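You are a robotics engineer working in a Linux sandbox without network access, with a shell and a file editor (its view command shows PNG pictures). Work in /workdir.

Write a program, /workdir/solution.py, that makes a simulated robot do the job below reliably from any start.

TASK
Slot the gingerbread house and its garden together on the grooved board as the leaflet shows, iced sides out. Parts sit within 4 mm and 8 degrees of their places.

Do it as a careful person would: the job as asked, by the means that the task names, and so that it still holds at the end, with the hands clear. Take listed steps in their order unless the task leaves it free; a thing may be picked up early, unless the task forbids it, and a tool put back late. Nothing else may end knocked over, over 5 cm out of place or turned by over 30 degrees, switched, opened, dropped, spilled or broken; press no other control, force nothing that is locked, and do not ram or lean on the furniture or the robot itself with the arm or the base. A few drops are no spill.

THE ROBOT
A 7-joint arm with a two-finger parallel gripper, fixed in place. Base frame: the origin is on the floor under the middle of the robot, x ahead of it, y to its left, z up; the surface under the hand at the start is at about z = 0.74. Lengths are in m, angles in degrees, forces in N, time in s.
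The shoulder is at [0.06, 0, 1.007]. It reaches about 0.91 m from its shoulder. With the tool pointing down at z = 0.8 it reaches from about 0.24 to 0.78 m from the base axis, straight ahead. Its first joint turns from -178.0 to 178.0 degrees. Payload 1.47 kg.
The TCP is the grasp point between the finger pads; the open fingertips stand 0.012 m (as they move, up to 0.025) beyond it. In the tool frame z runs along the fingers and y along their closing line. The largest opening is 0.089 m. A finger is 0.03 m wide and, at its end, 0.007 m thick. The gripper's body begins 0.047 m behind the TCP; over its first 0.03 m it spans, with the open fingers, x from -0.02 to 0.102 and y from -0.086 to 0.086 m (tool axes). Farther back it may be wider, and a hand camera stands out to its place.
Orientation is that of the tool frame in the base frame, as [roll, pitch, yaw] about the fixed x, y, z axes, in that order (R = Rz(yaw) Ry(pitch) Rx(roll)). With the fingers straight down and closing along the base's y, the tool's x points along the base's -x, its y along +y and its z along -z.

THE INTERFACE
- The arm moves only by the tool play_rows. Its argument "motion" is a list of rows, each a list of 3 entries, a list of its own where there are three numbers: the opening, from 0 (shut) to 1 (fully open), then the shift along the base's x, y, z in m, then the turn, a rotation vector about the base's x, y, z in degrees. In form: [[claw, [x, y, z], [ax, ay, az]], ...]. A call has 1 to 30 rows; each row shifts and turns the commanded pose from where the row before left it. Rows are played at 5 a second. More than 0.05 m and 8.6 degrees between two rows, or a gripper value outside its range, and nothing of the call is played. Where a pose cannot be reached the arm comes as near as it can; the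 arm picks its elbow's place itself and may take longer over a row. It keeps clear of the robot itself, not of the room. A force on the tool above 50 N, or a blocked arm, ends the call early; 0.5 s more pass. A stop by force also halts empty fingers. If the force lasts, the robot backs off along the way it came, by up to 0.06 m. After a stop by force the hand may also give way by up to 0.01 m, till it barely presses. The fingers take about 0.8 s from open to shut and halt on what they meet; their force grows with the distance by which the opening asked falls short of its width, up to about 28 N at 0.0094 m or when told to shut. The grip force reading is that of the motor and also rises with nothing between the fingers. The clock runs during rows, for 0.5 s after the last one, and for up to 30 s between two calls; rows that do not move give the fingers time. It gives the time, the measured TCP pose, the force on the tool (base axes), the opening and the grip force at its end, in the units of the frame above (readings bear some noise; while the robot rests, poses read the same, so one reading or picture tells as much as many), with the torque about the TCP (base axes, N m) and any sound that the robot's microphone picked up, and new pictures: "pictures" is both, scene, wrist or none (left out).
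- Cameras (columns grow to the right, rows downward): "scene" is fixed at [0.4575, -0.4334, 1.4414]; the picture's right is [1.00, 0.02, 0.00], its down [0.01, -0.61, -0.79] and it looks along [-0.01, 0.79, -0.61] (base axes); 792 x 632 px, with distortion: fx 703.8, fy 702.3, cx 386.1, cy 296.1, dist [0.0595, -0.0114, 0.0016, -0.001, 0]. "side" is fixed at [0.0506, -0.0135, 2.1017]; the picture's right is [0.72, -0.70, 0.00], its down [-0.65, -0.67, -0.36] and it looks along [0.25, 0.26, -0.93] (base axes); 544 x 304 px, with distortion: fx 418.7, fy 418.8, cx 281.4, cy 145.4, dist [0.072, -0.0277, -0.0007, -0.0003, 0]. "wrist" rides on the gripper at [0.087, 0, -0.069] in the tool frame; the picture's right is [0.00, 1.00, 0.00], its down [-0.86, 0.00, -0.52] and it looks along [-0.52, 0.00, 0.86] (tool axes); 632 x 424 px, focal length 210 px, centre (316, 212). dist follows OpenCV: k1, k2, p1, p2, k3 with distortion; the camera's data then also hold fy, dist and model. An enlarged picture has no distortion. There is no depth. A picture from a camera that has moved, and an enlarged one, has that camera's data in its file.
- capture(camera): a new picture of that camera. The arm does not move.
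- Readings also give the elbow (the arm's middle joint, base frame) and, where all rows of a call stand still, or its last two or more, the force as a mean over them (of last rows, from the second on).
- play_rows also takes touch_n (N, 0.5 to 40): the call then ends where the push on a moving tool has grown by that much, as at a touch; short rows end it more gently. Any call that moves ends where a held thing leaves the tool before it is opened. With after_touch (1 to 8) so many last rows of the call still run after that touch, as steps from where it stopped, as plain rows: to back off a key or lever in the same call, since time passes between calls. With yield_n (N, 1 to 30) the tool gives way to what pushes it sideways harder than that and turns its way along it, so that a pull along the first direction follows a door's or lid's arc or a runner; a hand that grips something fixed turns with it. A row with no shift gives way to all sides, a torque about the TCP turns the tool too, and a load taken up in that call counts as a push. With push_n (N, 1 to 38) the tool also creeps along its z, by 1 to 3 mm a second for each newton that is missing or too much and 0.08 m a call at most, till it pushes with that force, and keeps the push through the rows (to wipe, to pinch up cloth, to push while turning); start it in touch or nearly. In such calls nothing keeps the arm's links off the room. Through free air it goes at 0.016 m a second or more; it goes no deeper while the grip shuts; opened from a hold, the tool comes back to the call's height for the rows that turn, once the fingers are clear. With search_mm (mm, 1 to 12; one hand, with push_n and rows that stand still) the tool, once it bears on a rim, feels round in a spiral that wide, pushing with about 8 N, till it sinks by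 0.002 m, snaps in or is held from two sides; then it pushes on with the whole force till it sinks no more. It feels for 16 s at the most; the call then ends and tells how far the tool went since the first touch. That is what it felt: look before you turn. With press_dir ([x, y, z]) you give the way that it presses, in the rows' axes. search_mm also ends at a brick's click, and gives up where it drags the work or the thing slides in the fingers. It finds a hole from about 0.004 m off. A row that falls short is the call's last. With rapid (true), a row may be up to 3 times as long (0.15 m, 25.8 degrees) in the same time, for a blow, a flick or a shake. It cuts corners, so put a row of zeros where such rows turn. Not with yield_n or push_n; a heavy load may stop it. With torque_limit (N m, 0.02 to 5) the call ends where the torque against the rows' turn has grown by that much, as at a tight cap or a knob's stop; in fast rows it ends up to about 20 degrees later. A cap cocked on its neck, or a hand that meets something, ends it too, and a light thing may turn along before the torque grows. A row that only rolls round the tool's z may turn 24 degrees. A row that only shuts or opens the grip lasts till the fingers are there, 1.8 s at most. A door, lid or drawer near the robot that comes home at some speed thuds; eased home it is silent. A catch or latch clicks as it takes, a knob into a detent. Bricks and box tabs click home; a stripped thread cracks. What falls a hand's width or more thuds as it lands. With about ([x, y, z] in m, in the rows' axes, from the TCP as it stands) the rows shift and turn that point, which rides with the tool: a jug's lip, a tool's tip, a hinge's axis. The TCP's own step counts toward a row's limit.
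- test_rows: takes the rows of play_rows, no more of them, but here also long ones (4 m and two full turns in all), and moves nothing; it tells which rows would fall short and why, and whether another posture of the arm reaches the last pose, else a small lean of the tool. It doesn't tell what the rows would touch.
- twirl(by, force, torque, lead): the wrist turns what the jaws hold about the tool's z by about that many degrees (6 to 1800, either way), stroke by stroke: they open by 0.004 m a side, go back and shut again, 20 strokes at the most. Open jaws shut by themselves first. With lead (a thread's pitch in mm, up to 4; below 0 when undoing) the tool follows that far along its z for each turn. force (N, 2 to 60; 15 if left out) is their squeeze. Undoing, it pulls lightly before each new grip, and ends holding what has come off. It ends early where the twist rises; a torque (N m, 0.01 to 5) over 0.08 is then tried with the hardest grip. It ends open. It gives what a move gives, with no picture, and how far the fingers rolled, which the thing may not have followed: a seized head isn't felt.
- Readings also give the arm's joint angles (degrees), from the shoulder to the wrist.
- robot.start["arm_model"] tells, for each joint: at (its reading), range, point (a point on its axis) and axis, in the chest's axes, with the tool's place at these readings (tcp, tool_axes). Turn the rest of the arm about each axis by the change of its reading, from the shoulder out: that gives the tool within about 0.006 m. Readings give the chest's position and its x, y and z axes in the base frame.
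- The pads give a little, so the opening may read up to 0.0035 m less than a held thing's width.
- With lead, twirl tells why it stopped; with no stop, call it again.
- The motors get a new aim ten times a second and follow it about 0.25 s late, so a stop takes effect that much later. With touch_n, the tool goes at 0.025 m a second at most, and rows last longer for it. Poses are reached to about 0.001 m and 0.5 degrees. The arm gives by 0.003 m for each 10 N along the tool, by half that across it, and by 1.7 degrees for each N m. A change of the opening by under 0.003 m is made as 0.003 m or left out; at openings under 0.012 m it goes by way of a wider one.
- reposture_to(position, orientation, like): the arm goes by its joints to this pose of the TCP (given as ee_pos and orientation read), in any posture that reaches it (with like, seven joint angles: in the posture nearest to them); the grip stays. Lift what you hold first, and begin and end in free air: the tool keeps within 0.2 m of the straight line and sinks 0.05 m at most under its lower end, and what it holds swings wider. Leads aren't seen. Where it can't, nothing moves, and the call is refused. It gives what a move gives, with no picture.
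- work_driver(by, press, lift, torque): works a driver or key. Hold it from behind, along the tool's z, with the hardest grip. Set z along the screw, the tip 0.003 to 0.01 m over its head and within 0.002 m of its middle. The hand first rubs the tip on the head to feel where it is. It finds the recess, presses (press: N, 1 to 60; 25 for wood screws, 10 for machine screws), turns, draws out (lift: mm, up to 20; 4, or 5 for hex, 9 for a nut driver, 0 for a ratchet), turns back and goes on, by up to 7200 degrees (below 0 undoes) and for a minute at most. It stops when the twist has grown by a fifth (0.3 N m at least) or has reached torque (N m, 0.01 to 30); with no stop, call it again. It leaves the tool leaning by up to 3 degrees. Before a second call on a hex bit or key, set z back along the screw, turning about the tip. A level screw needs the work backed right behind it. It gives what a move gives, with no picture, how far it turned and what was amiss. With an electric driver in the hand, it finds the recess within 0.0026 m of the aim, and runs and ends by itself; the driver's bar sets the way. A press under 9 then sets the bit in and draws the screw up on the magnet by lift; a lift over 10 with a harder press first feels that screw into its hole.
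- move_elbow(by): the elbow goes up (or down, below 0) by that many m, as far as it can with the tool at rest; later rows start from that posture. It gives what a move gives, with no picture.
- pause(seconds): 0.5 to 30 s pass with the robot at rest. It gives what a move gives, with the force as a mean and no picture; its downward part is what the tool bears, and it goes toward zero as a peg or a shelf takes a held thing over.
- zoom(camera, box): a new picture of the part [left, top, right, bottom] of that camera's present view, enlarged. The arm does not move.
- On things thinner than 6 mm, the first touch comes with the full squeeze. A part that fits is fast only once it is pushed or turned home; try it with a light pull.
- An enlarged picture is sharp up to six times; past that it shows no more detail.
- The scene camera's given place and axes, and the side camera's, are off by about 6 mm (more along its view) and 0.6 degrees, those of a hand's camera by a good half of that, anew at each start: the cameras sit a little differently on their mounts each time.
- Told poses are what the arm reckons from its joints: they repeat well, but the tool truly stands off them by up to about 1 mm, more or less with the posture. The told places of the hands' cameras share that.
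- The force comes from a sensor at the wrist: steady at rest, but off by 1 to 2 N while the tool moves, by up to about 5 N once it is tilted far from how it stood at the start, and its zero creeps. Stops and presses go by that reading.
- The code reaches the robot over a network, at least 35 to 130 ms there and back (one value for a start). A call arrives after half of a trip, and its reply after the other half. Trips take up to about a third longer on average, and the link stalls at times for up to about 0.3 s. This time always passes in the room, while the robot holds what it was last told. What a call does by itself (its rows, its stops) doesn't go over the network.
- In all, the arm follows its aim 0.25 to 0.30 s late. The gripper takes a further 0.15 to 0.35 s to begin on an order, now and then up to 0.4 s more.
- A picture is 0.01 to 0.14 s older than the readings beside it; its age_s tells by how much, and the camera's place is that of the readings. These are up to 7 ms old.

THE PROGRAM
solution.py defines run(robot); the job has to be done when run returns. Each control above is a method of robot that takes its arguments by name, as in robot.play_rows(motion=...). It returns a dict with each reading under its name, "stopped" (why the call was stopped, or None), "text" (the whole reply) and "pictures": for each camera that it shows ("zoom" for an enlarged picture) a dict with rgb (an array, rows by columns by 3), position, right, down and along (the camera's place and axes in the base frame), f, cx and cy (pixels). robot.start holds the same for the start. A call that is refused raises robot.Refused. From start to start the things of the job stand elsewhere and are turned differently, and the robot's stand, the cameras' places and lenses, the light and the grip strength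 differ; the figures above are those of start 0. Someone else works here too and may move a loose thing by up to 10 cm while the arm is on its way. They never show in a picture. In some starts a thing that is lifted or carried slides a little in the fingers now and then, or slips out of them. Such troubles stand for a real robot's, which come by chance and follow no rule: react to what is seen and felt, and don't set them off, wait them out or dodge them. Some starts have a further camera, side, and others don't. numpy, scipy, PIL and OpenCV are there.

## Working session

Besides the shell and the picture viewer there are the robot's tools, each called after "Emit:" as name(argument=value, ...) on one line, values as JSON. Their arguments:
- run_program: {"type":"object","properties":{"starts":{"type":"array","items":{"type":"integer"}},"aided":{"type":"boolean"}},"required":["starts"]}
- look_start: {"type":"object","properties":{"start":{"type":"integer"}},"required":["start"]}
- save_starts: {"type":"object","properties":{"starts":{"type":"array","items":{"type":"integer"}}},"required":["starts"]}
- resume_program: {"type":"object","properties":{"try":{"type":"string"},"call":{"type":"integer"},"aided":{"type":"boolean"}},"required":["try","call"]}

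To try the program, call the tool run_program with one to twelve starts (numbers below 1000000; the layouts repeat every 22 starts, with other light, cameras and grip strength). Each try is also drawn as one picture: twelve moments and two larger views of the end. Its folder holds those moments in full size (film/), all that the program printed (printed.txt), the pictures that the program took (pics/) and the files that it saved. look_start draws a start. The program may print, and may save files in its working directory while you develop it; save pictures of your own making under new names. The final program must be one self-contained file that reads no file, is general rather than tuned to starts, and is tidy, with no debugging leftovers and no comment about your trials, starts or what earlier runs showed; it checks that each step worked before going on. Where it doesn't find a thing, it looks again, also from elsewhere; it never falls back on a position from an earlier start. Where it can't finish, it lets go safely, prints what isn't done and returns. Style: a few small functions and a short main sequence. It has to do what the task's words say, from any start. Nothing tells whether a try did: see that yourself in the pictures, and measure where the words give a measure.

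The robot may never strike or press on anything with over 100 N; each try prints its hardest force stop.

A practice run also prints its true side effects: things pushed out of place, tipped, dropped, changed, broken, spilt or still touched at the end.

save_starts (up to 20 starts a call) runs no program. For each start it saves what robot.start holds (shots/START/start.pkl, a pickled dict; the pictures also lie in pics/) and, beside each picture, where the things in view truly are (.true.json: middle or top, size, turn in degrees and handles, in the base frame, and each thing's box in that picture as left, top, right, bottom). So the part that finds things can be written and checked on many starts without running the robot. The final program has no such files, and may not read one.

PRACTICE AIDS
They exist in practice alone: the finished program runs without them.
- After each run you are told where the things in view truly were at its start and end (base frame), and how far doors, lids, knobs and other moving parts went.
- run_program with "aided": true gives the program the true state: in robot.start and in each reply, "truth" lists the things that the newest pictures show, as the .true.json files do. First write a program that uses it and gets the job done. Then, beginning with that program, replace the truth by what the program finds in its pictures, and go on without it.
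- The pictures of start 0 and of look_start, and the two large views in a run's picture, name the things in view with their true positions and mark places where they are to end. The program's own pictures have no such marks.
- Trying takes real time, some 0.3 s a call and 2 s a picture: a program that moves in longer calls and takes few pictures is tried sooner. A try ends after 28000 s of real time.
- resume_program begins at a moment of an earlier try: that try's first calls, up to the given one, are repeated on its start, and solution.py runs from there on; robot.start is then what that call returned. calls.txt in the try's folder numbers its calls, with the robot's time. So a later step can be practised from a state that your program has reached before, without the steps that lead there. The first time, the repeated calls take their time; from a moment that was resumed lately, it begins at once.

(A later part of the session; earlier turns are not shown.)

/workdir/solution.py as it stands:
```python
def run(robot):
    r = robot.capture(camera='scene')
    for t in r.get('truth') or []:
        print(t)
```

```bash
cd /workdir && cp final_059.py solution.py && cat mk.sh mk_resume.py ed.py; ls src; sed -n 330,900p final_059.py
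```

```text
cat src/*.py hook.py hook_more.py > solution.py; echo "_DROPS=${1:-dict()}" >> solution.py
# usage: mk_resume.py run_dir n_look step  -> solution.py for resume_program
import sys,pickle,base64,glob,subprocess
from dev import *
r=Run(sys.argv[1]); L=r.looks[r.index(int(sys.argv[2]))]
state=dict(cams={k:v.tolist() for k,v in L['cams'].items()},things=[(a,b,c.tolist()) for a,b,c in L['things']],slack=L['slack'],room=[np.array(x).tolist() for x in L['room']],part=L['part'])
src=''.join(open(f).read() for f in sorted(glob.glob('src/*.py')))+open('hook.py').read()+open('hook_more.py').read()+'\n_DROPS=dict()\n_STATE='+repr(state)+'''
_Arm=Arm.__init__
def _init(s,robot):
    robot.start=robot.play_rows(motion=[[0.34,[0,0,0],[0,0,0]]],pictures='both'); _Arm(s,robot)
Arm.__init__=_init
def _survey(t):
    L=_STATE; arm=t.arm; _T['table']=t
    for k,v in L['cams'].items(): arm.cameras[k].local=np.array(v)
    racks=list(RACKS)
    for name,par,local in L['things']:
        local=np.array(local)
        x=t.board if name=='board' else make_rack(*racks.pop(0))[0] if name=='rack' else make_leaflet() if name=='leaflet' else make_part(name,local)
        x.local=local; t.things.append(x)
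    al=t.things+[arm.hand]
    for x,(name,par,local),k in zip(t.things,L['things'],L['slack']): x.parent=None if par is None else al[par]; x.slack=k
    t.corners,t.walls=np.float32(L['room'][0]),np.array(L['room'][1])
    part=t.things[L['part']]; part.hand_over(None,part.pose); t.locate(part)
Table.survey=_survey
def allot(table):
    spare=table.parts(); jobs={}
    for i,(name,place,depth) in enumerate(STEPS):
        for p in spare:
            if p.name==name and in_place(table,Job(p,place,depth)): jobs[i]=Job(p,place,depth); spare.remove(p); break
    for i,(name,place,depth) in enumerate(STEPS):
        if i not in jobs: jobs[i]=Job(spare.pop([p.name for p in spare].index(name)),place,depth)
    return [jobs[i] for i in range(len(STEPS))]
'''
open('solution.py','w').write(src)
def sub(f,a,b):
    s=open(f).read(); assert s.count(a)==1,(f,a,s.count(a)); open(f,'w').write(s.replace(a,b))
def between(f,a,b,new):
    s=open(f).read(); i=s.index(a); j=s.index(b,i) if b else len(s); open(f,'w').write(s[:i]+new+s[j:])
A,B,C,D,E,F=['src/'+x for x in ('a_model.py','b_vision.py','c_arm.py','d_table.py','e_plan.py','f_job.py')]
a_model.py
b_vision.py
c_arm.py
d_table.py
e_plan.py
f_job.py
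    faces = [corners[0], corners[1, ::-1], *np.stack([corners[0, j], corners[0, i], corners[1, i], corners[1, j]], 1)]
    for face in faces:
        cv2.fillPoly(mask, [np.round(face * 16).astype(np.int32)], 1, shift=4)
    facing = np.array([cv2.contourArea(face.astype(np.float32), True) > 0 for face in faces])
    sides = facing[2:]
    a, b = np.vstack([np.c_[i, j][sides != facing[0]], np.c_[i, j][sides != facing[1]] + count,
                      np.c_[j, j + count][sides != sides[j]]]).T
    corners, solid = corners.reshape(-1, 2), solid.reshape(-1, 3)
    along = corners[b] - corners[a]
    counts = np.minimum((norm(along, axis=1) + 1) // 5, 200).astype(int)
    edge = np.repeat(np.arange(len(a)), counts)
    t = ((np.arange(len(edge)) - np.repeat(np.cumsum(counts) - counts, counts) + 0.5) / counts[edge])[:, None]
    normals = along[edge, ::-1] * (1, -1) / norm(along[edge], axis=1, keepdims=True)
    return solid[a[edge]] * (1 - t) + solid[b[edge]] * t, normals


def outlines(view, things):
    """Yields (thing, colour, points, pixels, outward normals) where a thing should border on another colour."""
    hidden = view.covered()
    for colour in LAYERS:
        mask = np.zeros_like(hidden)
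        found = [(thing, [contour(view, thing.pose, solid, mask) for solid in thing.solids[colour]])
                 for thing in things if colour in thing.solids and (colour != 'icing' or view.facing(thing)[2] > 0.2)]
        blocked = cv2.dilate(hidden, np.ones((7, 7), np.uint8))
        for thing, pieces in found:
            points, normals = (np.vstack(column) for column in zip(*pieces))
            pixels = view.project(thing.pose, points)
            keep = ((pixels > 6) & (pixels < view.size - 7)).all(1)
            if colour == 'brown' and thing.parent is not None and thing.parent.grooves:
                keep &= moved(thing.local, points)[:, 2] > 12                    # a foot is behind rails
            if colour == 'white':
                keep &= points[:, 2] > -1                                        # the board's side may lie in shade
            points, pixels, normals = points[keep], pixels[keep], normals[keep]
            at = lambda image, shift: image[tuple(np.round(pixels + shift * normals).astype(int).T[::-1])].astype(int)
            outward = (at(mask, -2) - at(mask, 2)) * (1 - at(blocked, 0))
            keep = outward != 0
            if keep.any():
                yield thing, colour, points[keep], pixels[keep], (normals * outward[:, None])[keep]
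        hidden |= mask


def find_edges(view, colour, pixels, normals, reach):
    """How far along each normal the colour truly ends, and whether it was seen to."""
    steps = np.arange(-reach - 5, reach + 5.1, 0.5)
    probes = pixels[:, None] + steps[:, None] * normals[:, None]
    fall = cv2.filter2D(sample(view.maps[colour], probes), -1, np.sign(np.arange(6., -7, -1))[None] / 6)
    best = 10 + np.argmax((fall * (1 - 0.3 * (steps / reach) ** 2))[:, 10:-10], 1)
    rows = np.arange(len(pixels))
    window = sample(view.rgb, probes)[rows[:, None], best[:, None] + np.arange(-6, 7)]
    contrast = window[:, :2].mean(1) - window[:, -2:].mean(1)
    slope = np.einsum('nkc,nc->nk', -np.diff(window, axis=1), contrast).clip(0) ** 2
    return steps[best] + slope @ np.arange(-2.75, 3, 0.5) / (slope.sum(1) + 1e-9), fall[rows, best] > 0.35


def fit(views, things, freedom, reaches=(12, 6, 3)):
    """Moves the things in freedom ({thing: likely x, y, z, rx, ry, rz}) till the outlines meet the pictures.

    Returns for each thing the share of its outline that was met; of a hidden thing, 0.4."""
    first = {thing: thing.local for thing in freedom}
    scale = np.concatenate([np.array(likely, float) for likely in freedom.values()])
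    free = scale > 0
    watched = [thing for thing in things if thing in freedom or thing.parent in freedom]

    def errors(guess, matches):
        steps = np.zeros(len(scale))
        steps[free] = guess * scale[free]
        for thing, step in zip(freedom, steps.reshape(-1, 6)):
            thing.local = first[thing] @ pose(*step)
        return [((view.project(thing.pose, points) - goals) * normals).sum(1)
                for view, thing, points, goals, normals in matches]

    def costs(guess, matches, softness):
        miss = np.concatenate(errors(guess, matches) + [np.zeros(0)]) / softness
        return np.r_[np.sign(miss) * np.sqrt(np.log1p(miss ** 2)), guess * 1.5]

    guess = np.zeros(free.sum())
    for reach in reaches:
        matches, expected, met = [], dict.fromkeys(things, 0), dict.fromkeys(things, 0)
        for view in views:
            for thing, colour, points, pixels, normals in outlines(view, things):
                if thing in watched:
                    unit = max(1, 0.85 * view.focal[0] / norm((thing.pose - view.pose)[:3, 3]))      # a pixel, or a mm
                    shift, seen = find_edges(view, colour, pixels, normals, reach * unit)
                    shift += 0.45 * unit * (colour == 'brown')                  # its rim is too dark to count
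                    goals = pixels + shift[:, None] * normals
                    matches.append((view, thing, points[seen], goals[seen], normals[seen] / unit))
                    expected[thing] += len(points)
        guess = least_squares(costs, guess, args=(matches, max(0.7, reach / 5)), max_nfev=10).x
        for match, miss in zip(matches, errors(guess, matches)):
            met[match[1]] += (np.abs(miss) < 1.5).sum()
    return {thing: (met[thing] + 4) / (expected[thing] + 10) for thing in watched}


def clues(family):
    """Flat layers (colour, height, points) of a thing and its riders, and of the bare table round it."""
    root = family[0]
    layers = {}
    for thing in family:
        for colour, points in thing.points.items():
            points = moved(inv(root.pose) @ thing.pose, points)
            points = points[(points[:, 2] < 140) & ((points[:, 2] > 0) | (colour != 'brown'))]
            band = np.ceil(points[:, 2] / 20)
            for level in np.unique(band):
                layers.setdefault((colour, level), []).append(points[band == level])
    found = [(colour, root.pose[2, 3] + np.vstack(group)[:, 2].mean(), np.vstack(group)[:, :2])
             for (colour, _), group in layers.items()]
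    ring = np.vstack([np.linspace(a, b, 15) for a, b in zip(root.surround, root.surround[1:])])
    return found + [('table', TABLE_Z, ring)]


def level_grid(centre, radius, cell):
    span = np.arange(-radius, radius, cell)
    return np.concatenate(np.meshgrid(centre[0] + span, centre[1] + span, [0]), axis=2)


def survey_map(views, images, weights, grid, height):
    """The weighted mean, over the views, of what their images show at a level grid."""
    pixels = [view.project(pose(z=height), grid) for view in views]
    total = sum(sample(i * w, p, cv2.BORDER_CONSTANT) for i, w, p in zip(images, weights, pixels))
    return total / (0.3 + sum(sample(w, p, cv2.BORDER_CONSTANT) for w, p in zip(weights, pixels)))


def search(family, views, centre, radius, cell, known):
    """Tries every place and heading on the table round centre, passing over what is known. Gives the best pose."""
    layers = clues(family)
    half = int(max(norm(points, axis=1).max() for _, _, points in layers) / cell) + 2
    grid = level_grid(centre, radius + half * cell, cell)
    clear = [1 - view.covered(known).astype(np.float32) for view in views]
    evidence = [survey_map(views, [view.maps[colour] for view in views], clear, grid, z) for colour, z, _ in layers]
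    best = (0, family[0].pose)
    for heading in range(0, 360, 5):
        scores = {}
        for (colour, _, points), layer in zip(layers, evidence):
            kernel = np.zeros((2 * half + 1, 2 * half + 1), np.float32)
            cells = np.round(points @ pose(rz=heading)[:2, :2].T / cell).astype(int) + half
            np.add.at(kernel, tuple(cells.T[::-1]), 1 / len(points))
            scores.setdefault(colour, []).append(cv2.filter2D(layer, -1, kernel, borderType=cv2.BORDER_CONSTANT))
        total = np.prod([np.mean(group, 0) + 0.3 * (colour == 'green') for colour, group in scores.items()], 0)
        total *= norm(grid[..., :2] - centre[:2], axis=2) < radius
        at = np.unravel_index(total.argmax(), total.shape)
        if total[at] > best[0]:
            best = (total[at], pose(*grid[at][:2], family[0].pose[2, 3], rz=heading))
    return best[1]


def stray(view, known, corners):
    """A map of gingerbread that nothing known explains: 1 there, -1 elsewhere, 0 where it cannot be told."""
    pixels = np.dstack(np.meshgrid(*map(np.arange, view.size)))
    rays = np.insert((pixels - view.centre) / view.focal, 2, 1, axis=2) @ view.pose[:3, :3].T
    edges = np.insert(corners, 2, TABLE_Z, 1) - view.pose[:3, 3]
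    sides = np.cross(edges, np.roll(edges, -1, 0))
    on_top = (rays @ sides.T * (sides @ edges.mean(0)) > 0).all(2)                # the floor may be brown too
    blocked = cv2.dilate(view.covered(known), np.ones((5, 5), np.uint8))
    return np.minimum(2 * view.maps['brown'] - 1, on_top) * (1 - blocked)


def sightings(views, maps, centre):
    """Places where the views' maps agree on stray gingerbread, the largest first."""
    grid = level_grid(centre, 600, 6)
    heights = TABLE_Z + np.arange(6, 180, 12)
    maps = [cv2.dilate(image, np.ones((5, 5), np.uint8)) for image in maps]      # so that mere slivers meet too
    votes = np.array([sum(sample(image, view.project(pose(z=z), grid), cv2.BORDER_CONSTANT)
                          for view, image in zip(views, maps)) - (z - TABLE_Z) / 400 for z in heights])
    score = cv2.GaussianBlur((votes.max(0) - 1.2).clip(0), (0, 0), 3)
    while score.max() > 0.04:
        at = np.unravel_index(score.argmax(), score.shape)
        yield grid[at] + (0, 0, heights[votes[:, at[0], at[1]].argmax()])
        score *= norm(grid - grid[at], axis=2) > 100


def surface(part):
    """Points strewn over a part's brown surface, about its middle, with their normals."""
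    random = np.random.default_rng(0)
    outline, half = np.array(OUTLINES[part.kind], float), part.cloud[:, 1].max()
    along = np.roll(outline, -1, 0) - outline
    rim = np.vstack([np.linspace((*a, *step), (*a + step, *step), round(norm(step) * half / 2), endpoint=False)
                     for a, step in zip(outline, along) if 'icing' not in part.solids or a[1] + step[1] / 2 < 42])
    outward = rim[:, :1:-1] * (1, -1) * np.sign(cv2.contourArea(np.float32(outline), True))
    spots = [np.c_[np.insert(rim[:, :2], 1, random.uniform(-half, half, len(rim)), 1), np.insert(outward, 1, 0, 1)]]
    spots += [[(x, side * half, z, 0, side, 0) for x, z in inside(outline, 2)] for side in (1, -1)]
    spots = random.choice(np.vstack(spots), 300, replace=False)
    return spots[:, :3] - part.middle, spots[:, 3:] / norm(spots[:, 3:], axis=1, keepdims=True)


def coverage(points, normals, turns, places, views, maps):
    """How much stray gingerbread a surface covers at each of many poses, less what else it covers."""
    spread, total = points @ turns.transpose(0, 2, 1) + places[:, None], 0
    for view, image in zip(views, maps):
        toward = np.einsum('ni,nij->nj', view.pose[:3, 3] - places, turns)
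        areas = (toward @ normals.T).clip(0) / norm(toward, axis=1, keepdims=True) ** 3
        total += (areas * sample(image, view.project(np.eye(4), spread), cv2.BORDER_CONSTANT)).sum(1)
    return total


def filled(part, at, views, maps):
    """The share of what a part would cover at a pose that the maps show to be gingerbread."""
    covered = functools.partial(coverage, *surface(part), at[None, :3, :3], moved(at, [part.middle]), views)
    return covered([image.clip(0) for image in maps])[0] / (covered([np.ones_like(image) for image in maps])[0] + 1e-9)


def tumble(part, views, maps, centre):
    """Tries a part every way round near centre. Gives a few distinct poses that cover most stray gingerbread."""
    random = np.random.default_rng(0)
    points, normals = surface(part)

    def judge(turns, places):
        places[:, 2] = np.maximum(places[:, 2], TABLE_Z - (turns[:, 2] @ points.T).min(1))
        return coverage(points, normals, turns, places, views, maps)

    angles = random.uniform(-180, 180, (3000, 3))
    angles[:2000, :2] = random.choice((-90, 0, 90, 180), (2000, 2))
    turns = Rotation.from_euler('yxz', angles, degrees=True).as_matrix()
    places = centre + random.normal(size=(3000, 3)) * (15, 15, 30)
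    scores = judge(turns, places)
    for size in np.geomspace(14, 1.5, 7):
        for _ in range(6 + int(40 / size)):
< truncated lines 262-313 >
...  votes = [((window - ring) * weight, weight) for side, (window, ring), weight
             in icing(part, views, others, [(66, 78), (86, 98)]) if side < 0 and weight > 0.04]
    evidence, weight = np.sum([(0, 0.03)] + votes, 0)
    return None if abs(evidence) < 0.04 * weight else 'window gable' if evidence > 0 else 'door gable'

# ---------------------------------------------------------------- the arm

SHOULDER = np.array([60, 0, 1007])
STRETCH = 632                           # the most that is asked of the arm, from shoulder to wrist
OPEN, TIP = 89, 24.5                    # the jaws' largest opening; shut fingertips beyond the TCP
HOVER = 55                              # how far over a grip the hand looks at a part
DOWN, UP = pose(rx=180), np.array([0, 0, 1])


class Trouble(Exception):
    """The job cannot go on."""


class Mishap(Exception):
    """A move went wrong, and may be tried again."""


def tip_at(opening):
    """How far the fingertips stand beyond the TCP; they swing on an arc."""
    return math.sqrt(52 ** 2 - (opening / 2 - 10) ** 2) - 27


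def hand_boxes(opening):
    """The hand as boxes (x0, x1, y0, y1, z0, z1) in the tool frame; the last two are its camera."""
    half, tip, link = opening / 2, tip_at(opening), 55 + 0.35 * opening
    finger = [(-16, 16, half, half + 7, tip - 40, tip), (-8, 8, half + 7, half + 14, -14, tip - 10),
              (-14, 14, half, half + 17, -47, -14)]
    return np.array(finger + [(x0, x1, -y1, -y0, z0, z1) for x0, x1, y0, y1, z0, z1 in finger] + [
        (-7, 7, -link, link, -65, -38), (-27, 27, -53, 53, -70, -48), (-38, 38, -53, 53, -150, -70),
        (-58, -35, -20, 20, -120, -82), (-45, 45, -45, 45, -300, -150),
        (37, 90, -7, 7, -135, -90), (76, 110, -13, 13, -100, -66)])


def posture(tools):
    """How far the arm is stretched, and how far its last joint is rolled, at these poses."""
    x, y, z = np.einsum('...i,...ij->j...', tools[..., :3, 3] - 247 * tools[..., :3, 2] - SHOULDER, tools[..., :3, :3])
    return np.hypot(z, np.hypot(x, y) - 76), np.degrees(np.arctan2(y, x))


def hang(tool, opening):
    """How far the hand's lowest point lies under the TCP."""
    boxes = hand_boxes(opening)
    return -np.minimum(boxes[:, ::2] * tool[2, :3], boxes[:, 1::2] * tool[2, :3]).sum(1).min()


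def clearance(tool, opening, cloud, floor=TABLE_Z):
    """The gap, up to 30, between the hand or the wrist joint and the nearest of the points, or the table."""
    low, high = hand_boxes(opening).T.reshape(3, 2, -1, 1).swapaxes(0, 1)
    x, y, z = points = tool[:3, :3].T @ (cloud - tool[:3, 3]).T
    near = points.compress((np.abs(x - 25) < 115) & (np.abs(y) < 116) & (np.abs(z + 140) < 195), axis=1)[:, None]
    gap = norm(near - near.clip(low, high), axis=0).min(initial=30)
    roll = math.radians(posture(tool)[1])
    wrist = np.array([-76 * math.cos(roll), -76 * math.sin(roll), -247])
    wrist_gap = norm(points - wrist[:, None], axis=0).min(initial=moved(tool, wrist)[2] - TABLE_Z) - 58
    return min(gap, wrist_gap, tool[2, 3] - hang(tool, opening) - floor)


def upward(tool):
    """The direction that is most nearly up and square to the fingers' closing line."""
    up = np.cross(tool[:3, 1], np.cross(UP, tool[:3, 1]))
    return up / norm(up)


def way_up(tool, up=UP):
    """A pose, and those on the way out from it: first in this direction, then straight up."""
    return [shifted(tool, min(step, HOVER) * up + max(step - HOVER, 0) * UP) for step in range(0, 170, 12)]


def within_reach(tool, pivot):
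    """The pose, leant toward the robot about a point of the tool frame as far as the reach needs."""
    pivot = moved(tool, pivot)
    axis = np.cross(pivot - SHOULDER, UP)
    for _ in range(120):
        if posture(tool)[0] <= STRETCH:
            break
        tool = turned(tool, 0.5 * axis / norm(axis), pivot)
    return tool


def to_polar(tool):
    """Bearing, radius and height of a pose, with its roll and its two leans as seen from the first joint."""
    x, y, z = tool[:3, 3] - SHOULDER * (1, 1, 0)
    bearing = math.degrees(math.atan2(y, x))
    axes = (pose(rz=-bearing) @ tool @ DOWN)[:3, :3]
    return np.array([bearing, math.hypot(x, y), z, *Rotation.from_matrix(axes).as_euler('zyx', degrees=True)])


def from_polar(bearing, radius, z, roll=0, lean_in=0, lean_aside=0):
    return (pose(*SHOULDER[:2], rz=bearing) @ pose(radius, 0, z, rx=lean_aside) @ pose(ry=lean_in) @ pose(rz=roll)
            @ DOWN)


def crossing(start, end, height, pivot):
    """A straight way from above one pose to above another, on which the hand never rolls past its stop."""
    a, b = to_polar(start), to_polar(end)
    count = math.ceil(max(norm((end - start)[:2, 3]) / 30, *np.abs(b - a)[3:] / (7, 5, 5), 1))
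    poses = []
    for t in np.linspace(0, 1, count + 1):
        bearing, radius = to_polar(shifted(start, (end - start)[:3, 3] * t))[:2]
        radius = max(radius, min(a[1], b[1], 450))
        poses.append(within_reach(from_polar(bearing, radius, height, *(a + (b - a) * t)[3:]), pivot))
    return poses


def rows_through(start, poses, opening):
    """The rows of a motion through the poses, rounded as the robot takes them, and the poses that they lead to."""
    rows, aims = [], [start]
    for goal in poses:
        shift, turn = (goal - aims[-1])[:3, 3].round(1), turn_between(aims[-1], goal).round(1)
        rows.append([round(opening / OPEN, 2), (shift / 1000).tolist(), turn.tolist()])
        aims.append(shifted(turned(aims[-1], turn, aims[-1][:3, 3]), shift))
    return rows, aims


class Arm:
    """Moves the hand, keeps track of the pose it was last told to take, and takes the pictures."""

    def __init__(self, robot):
        self.robot, self.opening = robot, 30
        self.load = False               # whether it carries something
        self.hand = Thing('hand', {}, np.eye(4))
        self.take(robot.start)
        self.aim = self.hand.pose
        pictures = robot.start['pictures']
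        self.cameras = {'wrist': Camera(pictures['wrist'], self.aim), 'scene': Camera(pictures['scene'], np.eye(4))}

    def take(self, reading):
        self.hand.local = pose(*np.multiply(reading['ee_pos'], 1000), *reading['orientation'])
        self.width, self.joints = reading['width'] * 1000, reading['joint angles']
        self.gripping = self.width > 3 and reading['grasp_force'] > 2

    def follow(self, poses, settle=2, **options):
        """Goes through the poses. Returns False if something stopped the hand on the way."""
        poses = list(poses)
        poses += [poses[-1] if poses else self.aim] * settle
        for first in range(0, len(poses), 30):
            rows, aims = rows_through(self.aim, poses[first:first + 30], self.opening)
            reading = self.robot.play_rows(motion=rows, **options)
            self.take(reading)
            self.aim = aims[-1]
            stopped = reading['stopped'] or 'out of reach' * ('out of reach' in reading['text'])
            if 'line' in stopped:
                passed = [p for a, b in zip(aims, aims[1:]) for p in line(a, b, 0.25)]
                self.aim = min(passed, key=lambda p: sum(apart(p, self.hand.pose)))
            elif stopped:
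                self.aim = self.hand.pose
            if self.load and not self.gripping:
                self.load = False
                raise Mishap('it slipped out of the fingers')
            if stopped:
                return False
        return True

    def move(self, goal, step=10, **options):
        return self.follow(line(self.aim, goal, step), **options)

    def press(self, poses, force, **options):
        """Goes through the poses, at whatever height keeps up a downward force."""
        self.follow(poses, settle=0, push_n=force, press_dir=[0, 0, -1], **options)
        self.aim = raised(self.hand.pose, -0.55 * force)                        # the arm gives by that much

    def set_jaws(self, opening):
        self.opening = min(opening, OPEN)
        if not self.follow([], settle=3):
            self.follow([], settle=3)

    def glide(self, goal, pivot=(0, 0, TIP), step=10, **options):
        """A straight move, leaning where the reach needs it."""
        return self.through([within_reach(stop, pivot) for stop in line(self.aim, goal, step)], **options)

    def through(self, stops, **options):
        return self.follow([p for a, b in zip([self.aim] + stops, stops) for p in line(a, b, 45)], **options)

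    def route(self, start, goal, height, pivot=(0, 0, TIP)):
        """Up to the height, across, and down to the goal."""
        height = max(height, start[2, 3], goal[2, 3])
        up, down = ([within_reach(stop, pivot) for stop in line(end, raised(end, height - end[2, 3]), 30)]
                    for end in (start, goal))
        return up + crossing(start, goal, height, pivot)[1:-1] + down[::-1] + [within_reach(goal, pivot)]

    def travel(self, goal, height, pivot=(0, 0, TIP)):
        """Goes along the route. If stopped, comes back the same way and tries once more from the usual posture."""
        for _ in range(2):
            start = self.aim
            if self.through(self.route(start, goal, height, pivot)):
                drift = (self.hand.pose - self.aim)[:3, 3]                      # the reckoning is put right by it
                self.aim = shifted(self.aim, drift - 0.75 * drift.clip(-1, 1))
                return
            self.through(self.route(self.aim, raised(start, max(0, height - start[2, 3])), height, pivot))
            self.reposture()
        raise Mishap('the hand was stopped on its way')

    def can_go(self, first, second):
        """Whether the arm can get to one pose and from there to another."""
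        stops = [self.route(a, b, max(a[2, 3], b[2, 3]) + 60) for a, b in ((self.aim, first), (first, second))]
        poses = [way[int(i)] for way in stops for i in np.linspace(0, len(way) - 1, 15)]
        return 'would fall short' not in self.robot.test_rows(motion=rows_through(self.aim, poses, self.opening)[0])

    def reposture(self):
        """Goes high up and brings the arm back to its usual posture, as far as that can be done."""
        bearing, _, height, roll = to_polar(self.aim)[:4]
        goal = from_polar(bearing, 490, max(height, 1080), np.clip(roll, -150, 150))
        angles = Rotation.from_matrix(goal[:3, :3]).as_euler('xyz', degrees=True)
        if not self.through(self.route(self.aim, goal, 1080)):
            with contextlib.suppress(self.robot.Refused):
                self.take(self.robot.move_elbow(by=0.3))
            self.through(self.route(self.aim, goal, 1080))
        with contextlib.suppress(self.robot.Refused):
            self.take(self.robot.reposture_to(position=(goal[:3, 3] / 1000).tolist(), orientation=angles.tolist(),
                                              like=[bearing, 0, 0, 110, 0, 50, -roll]))
            self.aim = self.hand.pose

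    def untwist(self):
        """Puts the posture right, should a move have flipped the wrist or swung the shoulder round."""
        if abs(self.joints[4]) > 90 or self.joints[5] < -20 or abs(self.joints[2]) > 100:
            self.reposture()

    def view(self, camera, picture):
        blockers = [moved(self.hand.pose, box(*limits)) for limits in hand_boxes(self.width)]
        if camera == 'wrist':
            return View(picture, self.cameras[camera], self.hand.pose, blockers[:-2])
        return View(picture, self.cameras[camera], np.eye(4), blockers)

    def look(self, camera='wrist'):
        return self.view(camera, self.robot.capture(camera=camera)['pictures'][camera])

    def look_closely(self, camera, point, span):
        """An enlarged picture that shows span mm round the point, as far as the camera's view goes."""
        whole = self.view(camera, self.robot.start['pictures'][camera])
        middle = whole.project(np.eye(4), point)
        size = whole.size * np.clip(span * whole.focal[1] / norm(point - whole.pose[:3, 3]) / whole.size[1], 1 / 6, 0.9)
        corner = np.clip(middle - size / 2, 0, whole.size - size)
        limits = [int(value) for value in (*corner, *(corner + size))]
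        return self.view(camera, self.robot.zoom(camera=camera, box=limits)['pictures']['zoom'])


# ---------------------------------------------------------------- what stands where

SEEN = 0.45                             # a thing is there if this share of its outline is met
CLEAR = 0.65                            # and surely so, if this share is
FIXED = (0, 0, 0, 0, 0, 0)
STAND_ERROR = (6, 6, 10, 0.6, 0.6, 0.6)


class Table:
    """The things found so far, and the corners of the table's top."""

    def __init__(self, arm):
        self.arm, self.things = arm, []
        self.board = make_board()
        self.corners = self.walls = np.zeros((0, 3))

    def family(self, root):
        return [root] + [thing for thing in self.things if thing.parent is root]

    def others(self, *left_out):
        return [thing for thing in self.things if thing not in left_out]

    def parts(self, *left_out):
        return [thing for thing in self.others(*left_out) if 'brown' in thing.solids]

    def holders(self):
        return [thing for thing in self.things if thing.grooves]

    def cloud(self, near, *left_out, radius=330):
        points = np.vstack([self.walls] + [moved(thing.pose, thing.cloud) for thing in self.others(*left_out)])
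        return points[norm(points[:, :2] - near[:2, 3], axis=1) < radius]

    def top(self):
        return max([TABLE_Z + 140] + [moved(thing.pose, thing.cloud)[:, 2].max()
                                      for thing in self.things if thing.name != 'leaflet'])

    def go_to(self, goal):
        """Brings the empty hand to a pose, over the top of everything."""
        self.arm.travel(goal, self.top() + 30 + max(hang(tool, self.arm.opening) for tool in (self.arm.aim, goal)))

    def off_walls(self, tool):
        """The pose, swung about the robot toward the board as far as it takes to keep off the walls."""
        turn = math.copysign(3, to_polar(self.board.pose)[0] - to_polar(tool)[0])
        for _ in range(30):
            if clearance(tool, self.arm.opening, self.walls) > 29:
                break
            tool = turned(tool, turn * UP, SHOULDER)
        return tool

    def overview(self, bearing, spread, radius=450):
        """Pictures of the table from high up, to both sides of the bearing."""
        side = 1 if to_polar(self.arm.aim)[0] > bearing else -1
        views = []
        for offset in (side * spread, 0, -side * spread):
            self.arm.travel(self.off_walls(from_polar(bearing + offset, radius, 1050, lean_in=5 - radius / 10)), 1050)
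            views.append(self.arm.look())
        return views

    def look_round(self, point, span=None, spread=130):
        """Pictures of a point from four sides; with a span, enlarged ones."""
        bearing, radius = to_polar(pose(*point))[:2]
        height = self.top() + 90
        cloud = self.cloud(pose(*point), radius=600)
```

```bash
cd /workdir && sed -n 900,1330p final_059.py; sed -n 385,436p runs/061_start64/calls.txt
```

```text
        cloud = self.cloud(pose(*point), radius=600)
        views = []
        for aside, out in ((spread, 0), (0, 0.7 * spread), (-spread, 0), (0, -0.7 * spread)):
            for inward in (110, 160, 210, 260):
                reach = np.clip(radius + out - inward, 330, 620)
                eye = from_polar(bearing + math.degrees(aside / radius) * (1.4 - inward / 275), reach, height,
                                 lean_in=max(out / 7 - 18, (300 - reach) / 5))
                if clearance(eye, self.arm.opening, cloud) > 29:
                    break
            self.arm.through(self.arm.route(self.arm.aim, self.off_walls(eye), height))
            views.append(self.arm.look_closely('wrist', point, span) if span else self.arm.look())
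        return views

    def recognise(self, root, views, centre, radius, freedom=()):
        """Searches the pictures for a thing that stands on the table. Tells whether its outline is truly there."""
        family, before = self.family(root), root.local
        passed_over = self.others(*family)
        small = root.name == 'chimney'
        for _ in range(3 if small else 1):
            found, fits = search(family, views, centre, radius, min(5 if small else 8, radius / 25), passed_over), []
            for turn in (0, 45, 90, 135) if small else (0,):
                root.local = found @ pose(rz=turn)
                met = fit(views, self.things, {root: (8, 8, 0, 0, 0, 20 if small else 6), **dict(freedom)},
                          (8, 5, 3) if small else (14, 7, 4, 3))
                fits.append((np.median(list(met.values())), root.local))
            share, root.local = max(fits, key=lambda tried: tried[0])
            if share > SEEN:
                return True
            passed_over.append(Thing('decoy', root.solids, root.pose))
        root.local = before
        return False

    def find(self, family, views, centre, radius, freedom=()):
        """Adds a thing, looking again from other places until it is found."""
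        self.things = self.others(*family) + family
        for elsewhere in ((45, 330), (15, 450), (65, 400), None):
            if self.recognise(family[0], views, centre, radius, freedom):
                return
            if elsewhere:
                views = self.overview(to_polar(pose(*centre))[0], *elsewhere)
        raise Trouble(f'the {family[0].name} was not found')

    def map_top(self, views):
        """Finds the corners of the table's top, and takes there to be walls along its far edges."""
        grid = level_grid(self.board.pose[:3, 3], 900, 10)
        clear = [1 - view.covered(self.things).astype(np.float32) for view in views]
        bare = survey_map(views, [view.maps['table'] for view in views], clear, grid, TABLE_Z) > 0.45
        bare = cv2.morphologyEx(np.uint8(bare), cv2.MORPH_OPEN, np.ones((5, 5), np.uint8))
        patches = cv2.connectedComponents(bare)[1]
        things = np.vstack([moved(thing.pose, thing.cloud)[:, :2] for thing in self.things])
        beside = patches[cKDTree(things).query(grid[..., :2], distance_upper_bound=40)[0] < 40]
        points = np.vstack([grid[np.isin(patches, beside[beside > 0]), :2], things])
        self.corners = cv2.boxPoints(cv2.minAreaRect(points.astype(np.float32)))
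        self.walls = np.array([(*a + (b - a) * along / norm(b - a), z)
                               for a, b in zip(self.corners, np.roll(self.corners, -1, 0)) if a[0] * b[1] > a[1] * b[0]
                               for along in np.arange(-300, norm(b - a) + 300, 25) for z in range(TABLE_Z, 1300, 25)])

    def survey(self):
        """Finds everything, and measures on the board how the cameras truly sit."""
        arm, board = self.arm, self.board
        first = [arm.view(camera, arm.robot.start['pictures'][camera]) for camera in arm.cameras]
        mount = {arm.cameras['wrist']: (4, 4, 5, 0.5, 0.5, 0.5)}
        board.local = search([board], first, (450, 0), 750, 8, [])
        views = self.overview(to_polar(board.pose)[0], 30)
        scene = arm.look('scene')
        self.find([board], views + [scene], board.pose[:3, 3], 300, {**mount, arm.cameras['scene']: STAND_ERROR})
        bearing, radius = to_polar(board.pose)[:2]
        near = []
        for roll in (-120, -40, 40, 120):
            arm.travel(from_polar(bearing, radius - 30, 930, roll), 930)
            near.append(arm.look())
        fit(views + near, [board], {board: (8, 8, 0.7, 0.2, 0.2, 4), **mount}, (12, 6, 3, 3))
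        self.map_top(views + near)
        centre = board.pose[:3, 3]
        for rack in RACKS:
            self.find(make_rack(*rack), views, centre, 560)
        self.find([make_leaflet()], views, centre, 400)
        self.find([make_part('chimney', pose(z=TABLE_Z))], views, centre, 650)
        roots = {thing: FIXED for thing in self.things if thing.parent is None}
        fit([scene], self.things, {arm.cameras['scene']: STAND_ERROR, **roots}, (16, 8, 3, 3))
        self.map_top(views + near)

    def measure(self, thing, views):
        """Fits a thing, and what it stands in, to pictures. Gives the share of its outline that was met."""
        before = {member: member.local for member in (thing.parent, thing) if member}
        share, best = 0, before
        for reaches in ((3, 3), (12, 6, 3)):
            met = fit(views, self.things, {member: member.slack for member in before}, reaches)[thing]
            if met > share * 1.15:
                share, best = met, {member: member.local for member in before} if met > SEEN else before
            for member in before:
                member.local = before[member]
        for member in before:
            member.local = best[member]
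        return share

    def hidden(self, thing, view):
        """Whether a view is too blocked to tell anything about a thing."""
        return sum(len(points) for shown, _, points, _, _ in outlines(view, self.things) if shown is thing) < 20

    def track(self, thing):
        """Measures a thing from where the hand is. If it is gone, finds it anew and returns False."""
        views = [self.arm.look()]
        root = thing.parent or thing
        if self.measure(thing, views) > SEEN or thing.grooves and self.hidden(thing, views[0]):
            return True
        if root.grooves and not self.hidden(root, views[0]) and self.measure(root, views) < SEEN:
            self.find(self.family(root), views + [self.arm.look('scene')], root.pose[:3, 3], 130)
        elif not thing.grooves and filled(thing, thing.pose, views, [views[0].maps['brown']]) > 0.7:
            return True                         # seen edge on, a part shows little of its outline
        elif not thing.grooves and (thing.slack != FLAT or not self.recognise(thing, views, thing.pose[:3, 3], 130)):
            self.locate(thing)
        return False

    def confirm(self, part):
        """Takes a close look. Tells whether a part is about where it is thought to be, and measures it if so."""
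        views = self.look_round(moved(part.pose, part.middle), part.span, 110)
        part.slack = LOOSE
        if self.measure(part, views) < CLEAR:
            return False
        settle(part, self.holders())
        self.read_icing(part, views, 0.5)
        return True

    def read_icing(self, part, views, doubt):
        """Puts right which face of a part is the iced one, where the views outweigh a doubt, and which gable it is."""
        others = self.parts(part)
        if part.kind in ONE_SIDED and iced_behind(part, views, others) > doubt:
            part.local = part.local @ pose(rz=180)
        if part.kind == 'gable':
            name = gable_name(part, views, others)
            for other in others:
                if other.name == name != part.name:
                    part.swap(other)

    def best_fit(self, part, views, guesses):
        """The share of its outline that is met, and the pose, where a part fits best near one of the guesses."""
        before, fits = part.pose, []
        for guess in guesses:
            part.hand_over(part.parent, guess)
            fits.append((fit(views, self.things, {part: (6, 4, 4, 5, 5, 5)}, (16, 8, 4))[part], part.pose))
        part.hand_over(part.parent, before)
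        return max(fits, key=lambda tried: tried[0])

    def explain(self, part, views, place, guesses):
        """The share of its outline that is met, and the pose, where a part best explains what is seen at a place."""
        maps = [stray(view, self.parts(part), self.corners) for view in views]
        slid = [guess @ pose(x) for guess in guesses for x in (0, -12, 12)
                if norm(moved(guess, part.middle) - place) < 90]
        share, found = self.best_fit(part, views, slid + tumble(part, views, maps, place))
        other = self.best_fit(part, views, [found @ turn for turn in lookalikes(part)])
        share, found = other if other[0] > share + 0.03 else (share, found)
        twin = any(norm(moved(thing.pose, part.middle) - moved(found, part.middle)) < 15
                   for thing in self.parts(part) if thing.kind == part.kind)
        return share if filled(part, found, views, maps) > 0.12 and not twin else 0, found

    def locate(self, part, *guesses):
        """Finds a part, whichever way it lies; the guesses are poses that it may well have. Gives the wide views."""
        guesses = [part.pose, *guesses]
        leaflet = [thing for thing in self.things if thing.name == 'leaflet']    # its pictures are brown too
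        for centre, spread in ((moved(part.pose, part.middle), 130), (self.board.pose[:3, 3], 280)):
            views = self.look_round(centre, None, spread)
            maps = [stray(view, self.parts(part) + leaflet, self.corners) for view in views]
            places = list(itertools.islice(sightings(views, maps, centre), 3))
            fits = [self.explain(part, views, place, guesses) for place in places]
            remoteness = [norm(place - centre) / 1000 - share for place, (share, _) in zip(places, fits)]
            for i in np.argsort(remoteness):
                place, (share, rough) = places[i], fits[i]
                if self.identify(part, moved(rough, part.middle) if share else place, [rough] + guesses):
                    return views
        for guess in guesses:                   # it may be all but hidden among the others
            part.hand_over(None, guess)
            if self.confirm(part):
                return views
        self.things.remove(part)
        raise Trouble(f'the {part.name} was not found again')

    def identify(self, part, place, guesses):
        """Takes a close look at what lies at a place. Tells whether it is the part, and measures it if so."""
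        views = self.look_round(place, part.span)
        share, found = self.explain(part, views, place, guesses)
        if share < CLEAR:
            return False
        unturned = min(apart(part.pose, found @ pose(rz=turn))[1] for turn in (0, 180)) < 20
        doubt = 0.5 * unturned * (found[:3, 1] @ part.pose[:3, 1])
        part.hand_over(None, found)
        settle(part, self.holders())
        self.read_icing(part, views, doubt)
        return True

    def review(self, parts, views):
        """Finds anew those of the parts that the views show to have been pushed or knocked away."""
        for part in parts:
            if part.kind == 'wall' and part.parent is self.board and not can_lift(self, part):
                continue                        # the roof hides it, and locks it in
            share = fit(views, self.things, {part: (0.1,) * 6}, (4,))[part]
            better, guess = self.best_fit(part, views, [part.pose @ pose(x) for x in (0, -20, 20)])
            gone, pushed = share < 0.3 and better < SEEN, better > share + 0.15 and max(apart(guess, part.pose)) > 5
            if (gone or pushed) and not self.confirm(part):
                self.locate(part, guess)


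# ---------------------------------------------------------------- grips, and where they can lead

Grip = collections.namedtuple('Grip', 'cost tool width opening edgewise')       # tool: its pose in the part's frame
Spot = collections.namedtuple('Spot', 'parent local depth')                     # depth: how far a part goes in there
GROOVE = 12                             # the depth of a spot between rails
HOOKED = 10                             # and of one in the gables' hooks
STAND = 14                              # a roof's lean when it is stood in the hooks
PINCHES = {                             # across which axis, width and middle there, starts and length of usable edge
    'gable': (0, 75.6, 0, [89.5], 8), 'short tree': (0, 49, 0, [27], 7), 'tall tree': (0, 52, 0, [26], 8),
    'wall': (2, 78, 39, [-60, -35, -10, 20, 45], 20), 'roof': (2, 85, 42.5, [-60, -35, -10, 20, 45], 25),
    'fence': (0, 64, 0, [17], 13), 'dog': (0, 60, 2, [37], 9)}


def roof_pose(side, lean):
    """A roof in the board's frame with its foot in the hooks of one side, leaning inward."""
    up_slope = THICK * math.sin(math.radians(45 - lean)) / math.sqrt(2)
    corner = pose(0, up_slope - HOOK[0], HOOK[1] + up_slope)
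    return HOUSE @ pose(rz=90 * side) @ corner @ pose(rx=-lean) @ pose(y=-THICK / 2)


STEPS = (('window gable', HOUSE @ pose(y=42, rz=180), GROOVE),        # part, its place, how deep it goes in
         ('door gable', HOUSE @ pose(y=-42), GROOVE),
         ('wall', HOUSE @ pose(x=-42, rz=-90), 100),
         ('wall', HOUSE @ pose(x=42, rz=90), 100),
         ('roof', roof_pose(-1, 45), HOOKED),
         ('roof', roof_pose(1, 45), HOOKED),
         ('chimney', HOUSE @ pose(y=25, z=130.3), 10),
         ('short tree', pose(98, 45), GROOVE),
         ('tall tree', pose(98, 45, rz=90), 67),
         ('fence', pose(-105, -80), GROOVE),
         ('fence', pose(15, -80), GROOVE),
         ('dog', pose(100, -50), GROOVE))


def alike(part):
    """The turns that leave a part looking as it did."""
    if part.kind == 'roof':
        return [np.eye(4), pose(z=85, ry=180)]
    return [np.eye(4)] + [pose(rz=180)] * (part.kind not in (*ONE_SIDED, 'dog'))


def lean_of(at):
    return math.degrees(math.asin(np.clip(at[2, 1], -1, 1)))


def tipped(part, at, lean):
    """The pose of a part that stands on an edge when it is tipped, within the play of a groove, to lean so far."""
    axis = np.cross(at[:3, 1], UP) / norm(at[:2, 1])
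    foot = min(moved(at, part.cloud * (1, 0, 1)), key=lambda point: point[2])
    leaning = turned(at, (lean - lean_of(at)) * axis, foot + 6.5 * np.cross(axis, at[:3, 1]))
    return raised(leaning, (abs(lean) - abs(lean_of(at))) / 16)


def face_grips(kind):
    """Grips on a part's faces, from all round its rim."""
    for heading, tilt in itertools.product((0, 90) if kind == 'chimney' else (0,), range(-180, 180, 10)):
        solid = moved(pose(rz=-heading), make_part(kind, np.eye(4)).solids['brown'][0])
        outline = solid[0, :, ::2] if heading == 0 else [(-12, 0), (12, 0), (12, 42), (-12, 42)]
        width = np.ptp(solid[..., 1])
        face = np.insert(inside(outline, 2), 1, 0, 1)
        axes = pose(ry=tilt) @ DOWN
        x, _, z = moved(inv(axes), face).T
        slides = np.arange(0, 45, 2)[:, None] * (axes[2] if abs(tilt) <= 50 else (0, 0, -1, 0))
        for shift in range(-140, 141, 5 if abs(tilt) <= 50 else 10):
            under = np.abs(x - slides[:, :1] - shift) < 16
            for overlap in (18, 20, 23, 26, 30, 36, 43, 50) * under[0].any().item():
                tip = z[under[0]].min() + overlap
                held = under & (z - slides[:, 2:3] < tip)
                reserve = 2 * (held.sum(1) > 30).sum()                 # how far the part may slide and still be held
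                if held[0].sum() > 70:
                    lever = (face[held[0]].mean(0) - face.mean(0)) @ pose(ry=round(tilt / 101) * 90)[:3, 0]
                    cost = (lever / 15) ** 2 + (200 / held[0].sum()) ** 2 + (45 / reserve) ** 2
                    yield Grip(cost, pose(rz=heading) @ axes @ pose(shift, 0, tip - TIP), width, width + 20, False)


def edge_grips(kind):
    """Grips on two edges of a part that lies flat, with the fingertips as deep as its lower face."""
    axis, width, middle, places, length = PINCHES[kind]
    pad = np.array([(x, 0, tip_at(width) - z) for x in range(-15, 16) for z in range(20)])
    for side, pitch, place in itertools.product((1, -1), range(-60, 61, 5), places):
        frame = shifted(np.eye(4), np.eye(3)[axis] * middle)
        frame[:3, 0], frame[:3, 2] = np.eye(3)[2 - axis], (0, side, 0)
        frame[:3, 1] = np.cross(frame[:3, 2], frame[:3, 0])
        x, _, z = moved(pose(ry=pitch), pad).T
        first = x[z > z.max() - THICK].min()
        shallow = z.max() - z[x <= first + length].max()
        tool = frame @ pose(place - first, 0, THICK / 2 - z.max(), ry=pitch)
        yield Grip(40 + axis * (place / 30) ** 2 / 2 + 2 * shallow ** 2, tool, width, min(width + 12, OPEN), True)


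@functools.cache
def grips(kind):
    found = [*face_grips(kind), *(edge_grips(kind) if kind in PINCHES else ())]
    return found + [grip._replace(tool=grip.tool @ pose(rz=180)) for grip in found]


def awkwardness(tools):
    stretch, roll = posture(raised(tools, 12))
    tilt = np.degrees(np.arccos(-tools[..., 2, 2].clip(-1, 1)))
    strains = (tilt / 28, (stretch - 600) / 20, (170 + 2 * tilt - stretch) / 20, (np.abs(roll) - 130) / 15)
    possible = (tilt < 66) & (125 + 1.4 * tilt < stretch) & (stretch < STRETCH) & (np.abs(roll) < 160)
    return np.where(possible, sum(strain.clip(0) ** 2 for strain in strains), np.inf)


def crowding(tools, opening, cloud):
    """The cost of how narrowly the hand passes things at these poses."""
    gap = 10
    for tool in tools:
        gap = min(gap, clearance(tool, opening, cloud))
        if gap < 3:
            return math.inf
    return (10 - gap) ** 2 / 8


def pose_of(spot):
    return spot.local if spot.parent is None else spot.parent.pose @ spot.local


def left_at(part, spot):
    """The pose that a part takes when it is let go at a spot; a tall one tips as far as a rack lets it."""
    at = pose_of(spot)
    if spot.parent is None:
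        return flattened(part, at)
    tall = spot.parent.name == 'rack' and moved(at, part.middle)[2] > TABLE_Z + 50
    return tipped(part, at, np.clip(2.4 * lean_of(at), -12, 12)) if tall else at


def ways_to_take(part, at):
    """Yields grips from above, each with the pose into which the shutting fingers bring the part."""
    standing = abs(lean_of(at)) < 16 and part.kind != 'chimney'
    for frame in [at] + [tipped(part, at, lean) for lean in (-8, 0, 8) if standing and abs(lean - lean_of(at)) > 3]:
        effort = abs(lean_of(frame) - lean_of(at)) / 2
        for grip in grips(part.kind):
            if frame[2, :3] @ grip.tool[:3, 2] < -0.4 and not (grip.edgewise and abs(frame[2, 1]) < 0.75):
                opening = min(OPEN, grip.opening + 2 * norm((frame - at) @ grip.tool[:, 3]))
                yield grip._replace(cost=grip.cost + effort, opening=opening), frame


def moves(table, part, at, spots):
    """Yields the ways to bring a part from a pose to one of the spots, best first: grip, tool pose there, spot."""
    picks = list(ways_to_take(part, at))
    tools = np.array([grip.tool for grip, _ in picks]).reshape(-1, 4, 4)
    starts = np.array([frame for _, frame in picks]).reshape(-1, 4, 4) @ tools
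    ends = np.array([pose_of(spot) for spot in spots]).reshape(-1, 1, 4, 4) @ tools
    costs = [grip.cost for grip, _ in picks] + awkwardness(starts) + awkwardness(ends)
    costs[np.outer([spot.depth > GROOVE for spot in spots], [grip.edgewise for grip, _ in picks]) > 0] = math.inf
    around = functools.cache(lambda j: table.cloud(pose_of(spots[j]), part))
    here = table.cloud(at, part)
    with_part = np.vstack([here, moved(at, part.cloud)])

    @functools.cache
    def at_start(i):
        grip = picks[i][0]
        if any(max(apart(grip.tool, other.tool)) < 9 for other in part.missed):
            return math.inf
        if grip.edgewise:
            return crowding(way_up(raised(starts[i], 5), upward(starts[i])), grip.opening, here)
        cost = crowding(way_up(raised(starts[i], 2), upward(starts[i])), grip.opening, with_part)
        return cost + (cost < math.inf and crowding(way_up(starts[i]), grip.width, here) / 4)

    queue = sorted((costs[j, i], False, j, i) for j, i in np.argwhere(costs < math.inf))
    hopeless = set()
    while queue:
        cost, checked, j, i = heapq.heappop(queue)
        grip = picks[i][0]
        if checked:
            yield grip, starts[i], spots[j]
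        elif i not in hopeless:
            end = raised(ends[j, i], 5 * grip.edgewise)
            cost += crowding([end], grip.width, around(j))
            if cost < math.inf and at_start(i) == math.inf:
                hopeless.add(i)
            elif cost < math.inf:
                cost += at_start(i) + crowding(way_up(end), min(grip.opening, grip.width + 12), around(j))
                if cost < math.inf:
                    heapq.heappush(queue, (cost, True, j, i))


def entries(table, part, place, depth):
    """The spots at which a part may be set down to end at its place."""
    if part.kind == 'roof':
        place = roof_pose(np.sign(place[0, 3] - HOUSE[0, 3]), STAND)
    if part.kind == 'fence':
        place = tipped(part, place, 4)          # away from the eaves
    return [Spot(table.board, place @ turn, depth) for turn in alike(part)]


def stands(table, part, turns):
    """Spots in free grooves, for a part that is turned in its plane by one of these angles."""
    spots = []
    for thing, turn in itertools.product(table.holders(), turns):
        others = cKDTree(table.cloud(thing.pose, part, thing))
        corners = moved(pose(ry=turn), part.solids['brown'][0][0])
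        foot = corners[corners[:, 2] < corners[:, 2].min() + 5]
        standing = pose(-foot[:, 0].mean(), 0, -foot[:, 2].min(), ry=turn)
        for (groove, room), heading, lean in itertools.product(thing.grooves, (0, 180), (-5, 5)):
            spot = Spot(thing, tipped(part, groove @ pose(rz=heading) @ standing, lean), GROOVE)
            if np.ptp(foot[:, 0]) < 2 * room and others.query(moved(pose_of(spot), part.cloud[::3]))[0].min() > 10:
                spots.append(spot)
    return spots


def free_places(table, part):
    """Places on the bare table that have room for a part, the handiest first."""
    size = norm(part.cloud - part.middle, axis=1).max()
    things = cKDTree(table.cloud(table.board.pose, part, radius=900)[:, :2])
    places = level_grid(SHOULDER, 750, 20)[..., :2].reshape(-1, 2).astype(float)
    margins = [cv2.pointPolygonTest(table.corners, place, True) - 15 for place in places]
    spare = np.minimum(things.query(places)[0], margins) - size
    worth = np.where(spare > 0, np.minimum(spare, 60) - np.abs(norm(places - SHOULDER[:2], axis=1) - 530) / 4, -np.inf)
    chosen = []
    while len(chosen) < 10 and worth.max() > -60:
        chosen.append(places[worth.argmax()])
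        worth[norm(places - chosen[-1], axis=1) < 70] = -np.inf
    return chosen


def beds(table, part, leans, turn=0):
    """Spots on the bare table, for a part that is turned so in its plane and leans by one of these angles."""
    spots = []
    for place, lean, heading in itertools.product(free_places(table, part), leans, range(0, 360, 30)):
        lying = pose(rx=lean, rz=heading) @ pose(ry=turn) @ pose(*-part.middle)
        spots.append(Spot(None, shifted(lying, (*place, TABLE_Z - moved(lying, part.cloud)[:, 2].min())), 0))
    return spots


def stages(table, part, place, depth):
    """Yields groups of spots, from the part's place back to those that only bring it a step nearer."""
    yield entries(table, part, place, depth)
385 960.9 s play_rows
386 961.0 s capture
387 962.0 s play_rows
388 968.8 s play_rows
389 970.4 s play_rows
390 973.6 s play_rows
391 979.2 s play_rows
392 979.4 s zoom
393 981.6 s play_rows
394 981.7 s zoom
395 984.0 s play_rows
396 984.1 s zoom
397 986.3 s play_rows
398 986.5 s zoom
399 988.3 s test_rows
400 994.8 s play_rows
401 995.0 s capture
402 998.4 s play_rows
403 1000.4 s play_rows
404 1002.2 s play_rows
405 1008.6 s play_rows
406 1008.7 s capture
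407 1009.7 s play_rows
408 1015.5 s play_rows
409 1018.5 s play_rows
410 1019.9 s play_rows
411 1020.7 s play_rows
412 1022.1 s play_rows
413 1025.2 s play_rows
414 1026.6 s play_rows
415 1027.4 s play_rows
416 1028.6 s play_rows
417 1031.6 s play_rows
418 1033.0 s play_rows
419 1033.8 s play_rows
420 1035.2 s play_rows
421 1038.2 s play_rows
422 1039.6 s play_rows
423 1040.5 s play_rows
424 1042.0 s play_rows
425 1045.0 s play_rows
426 1046.5 s play_rows
427 1047.3 s play_rows
428 1048.5 s play_rows
429 1051.5 s play_rows
430 1053.0 s play_rows
431 1054.8 s play_rows
432 1058.0 s play_rows
433 1064.0 s play_rows
434 1064.3 s zoom
435 1066.6 s play_rows
436 1066.8 s zoom
```

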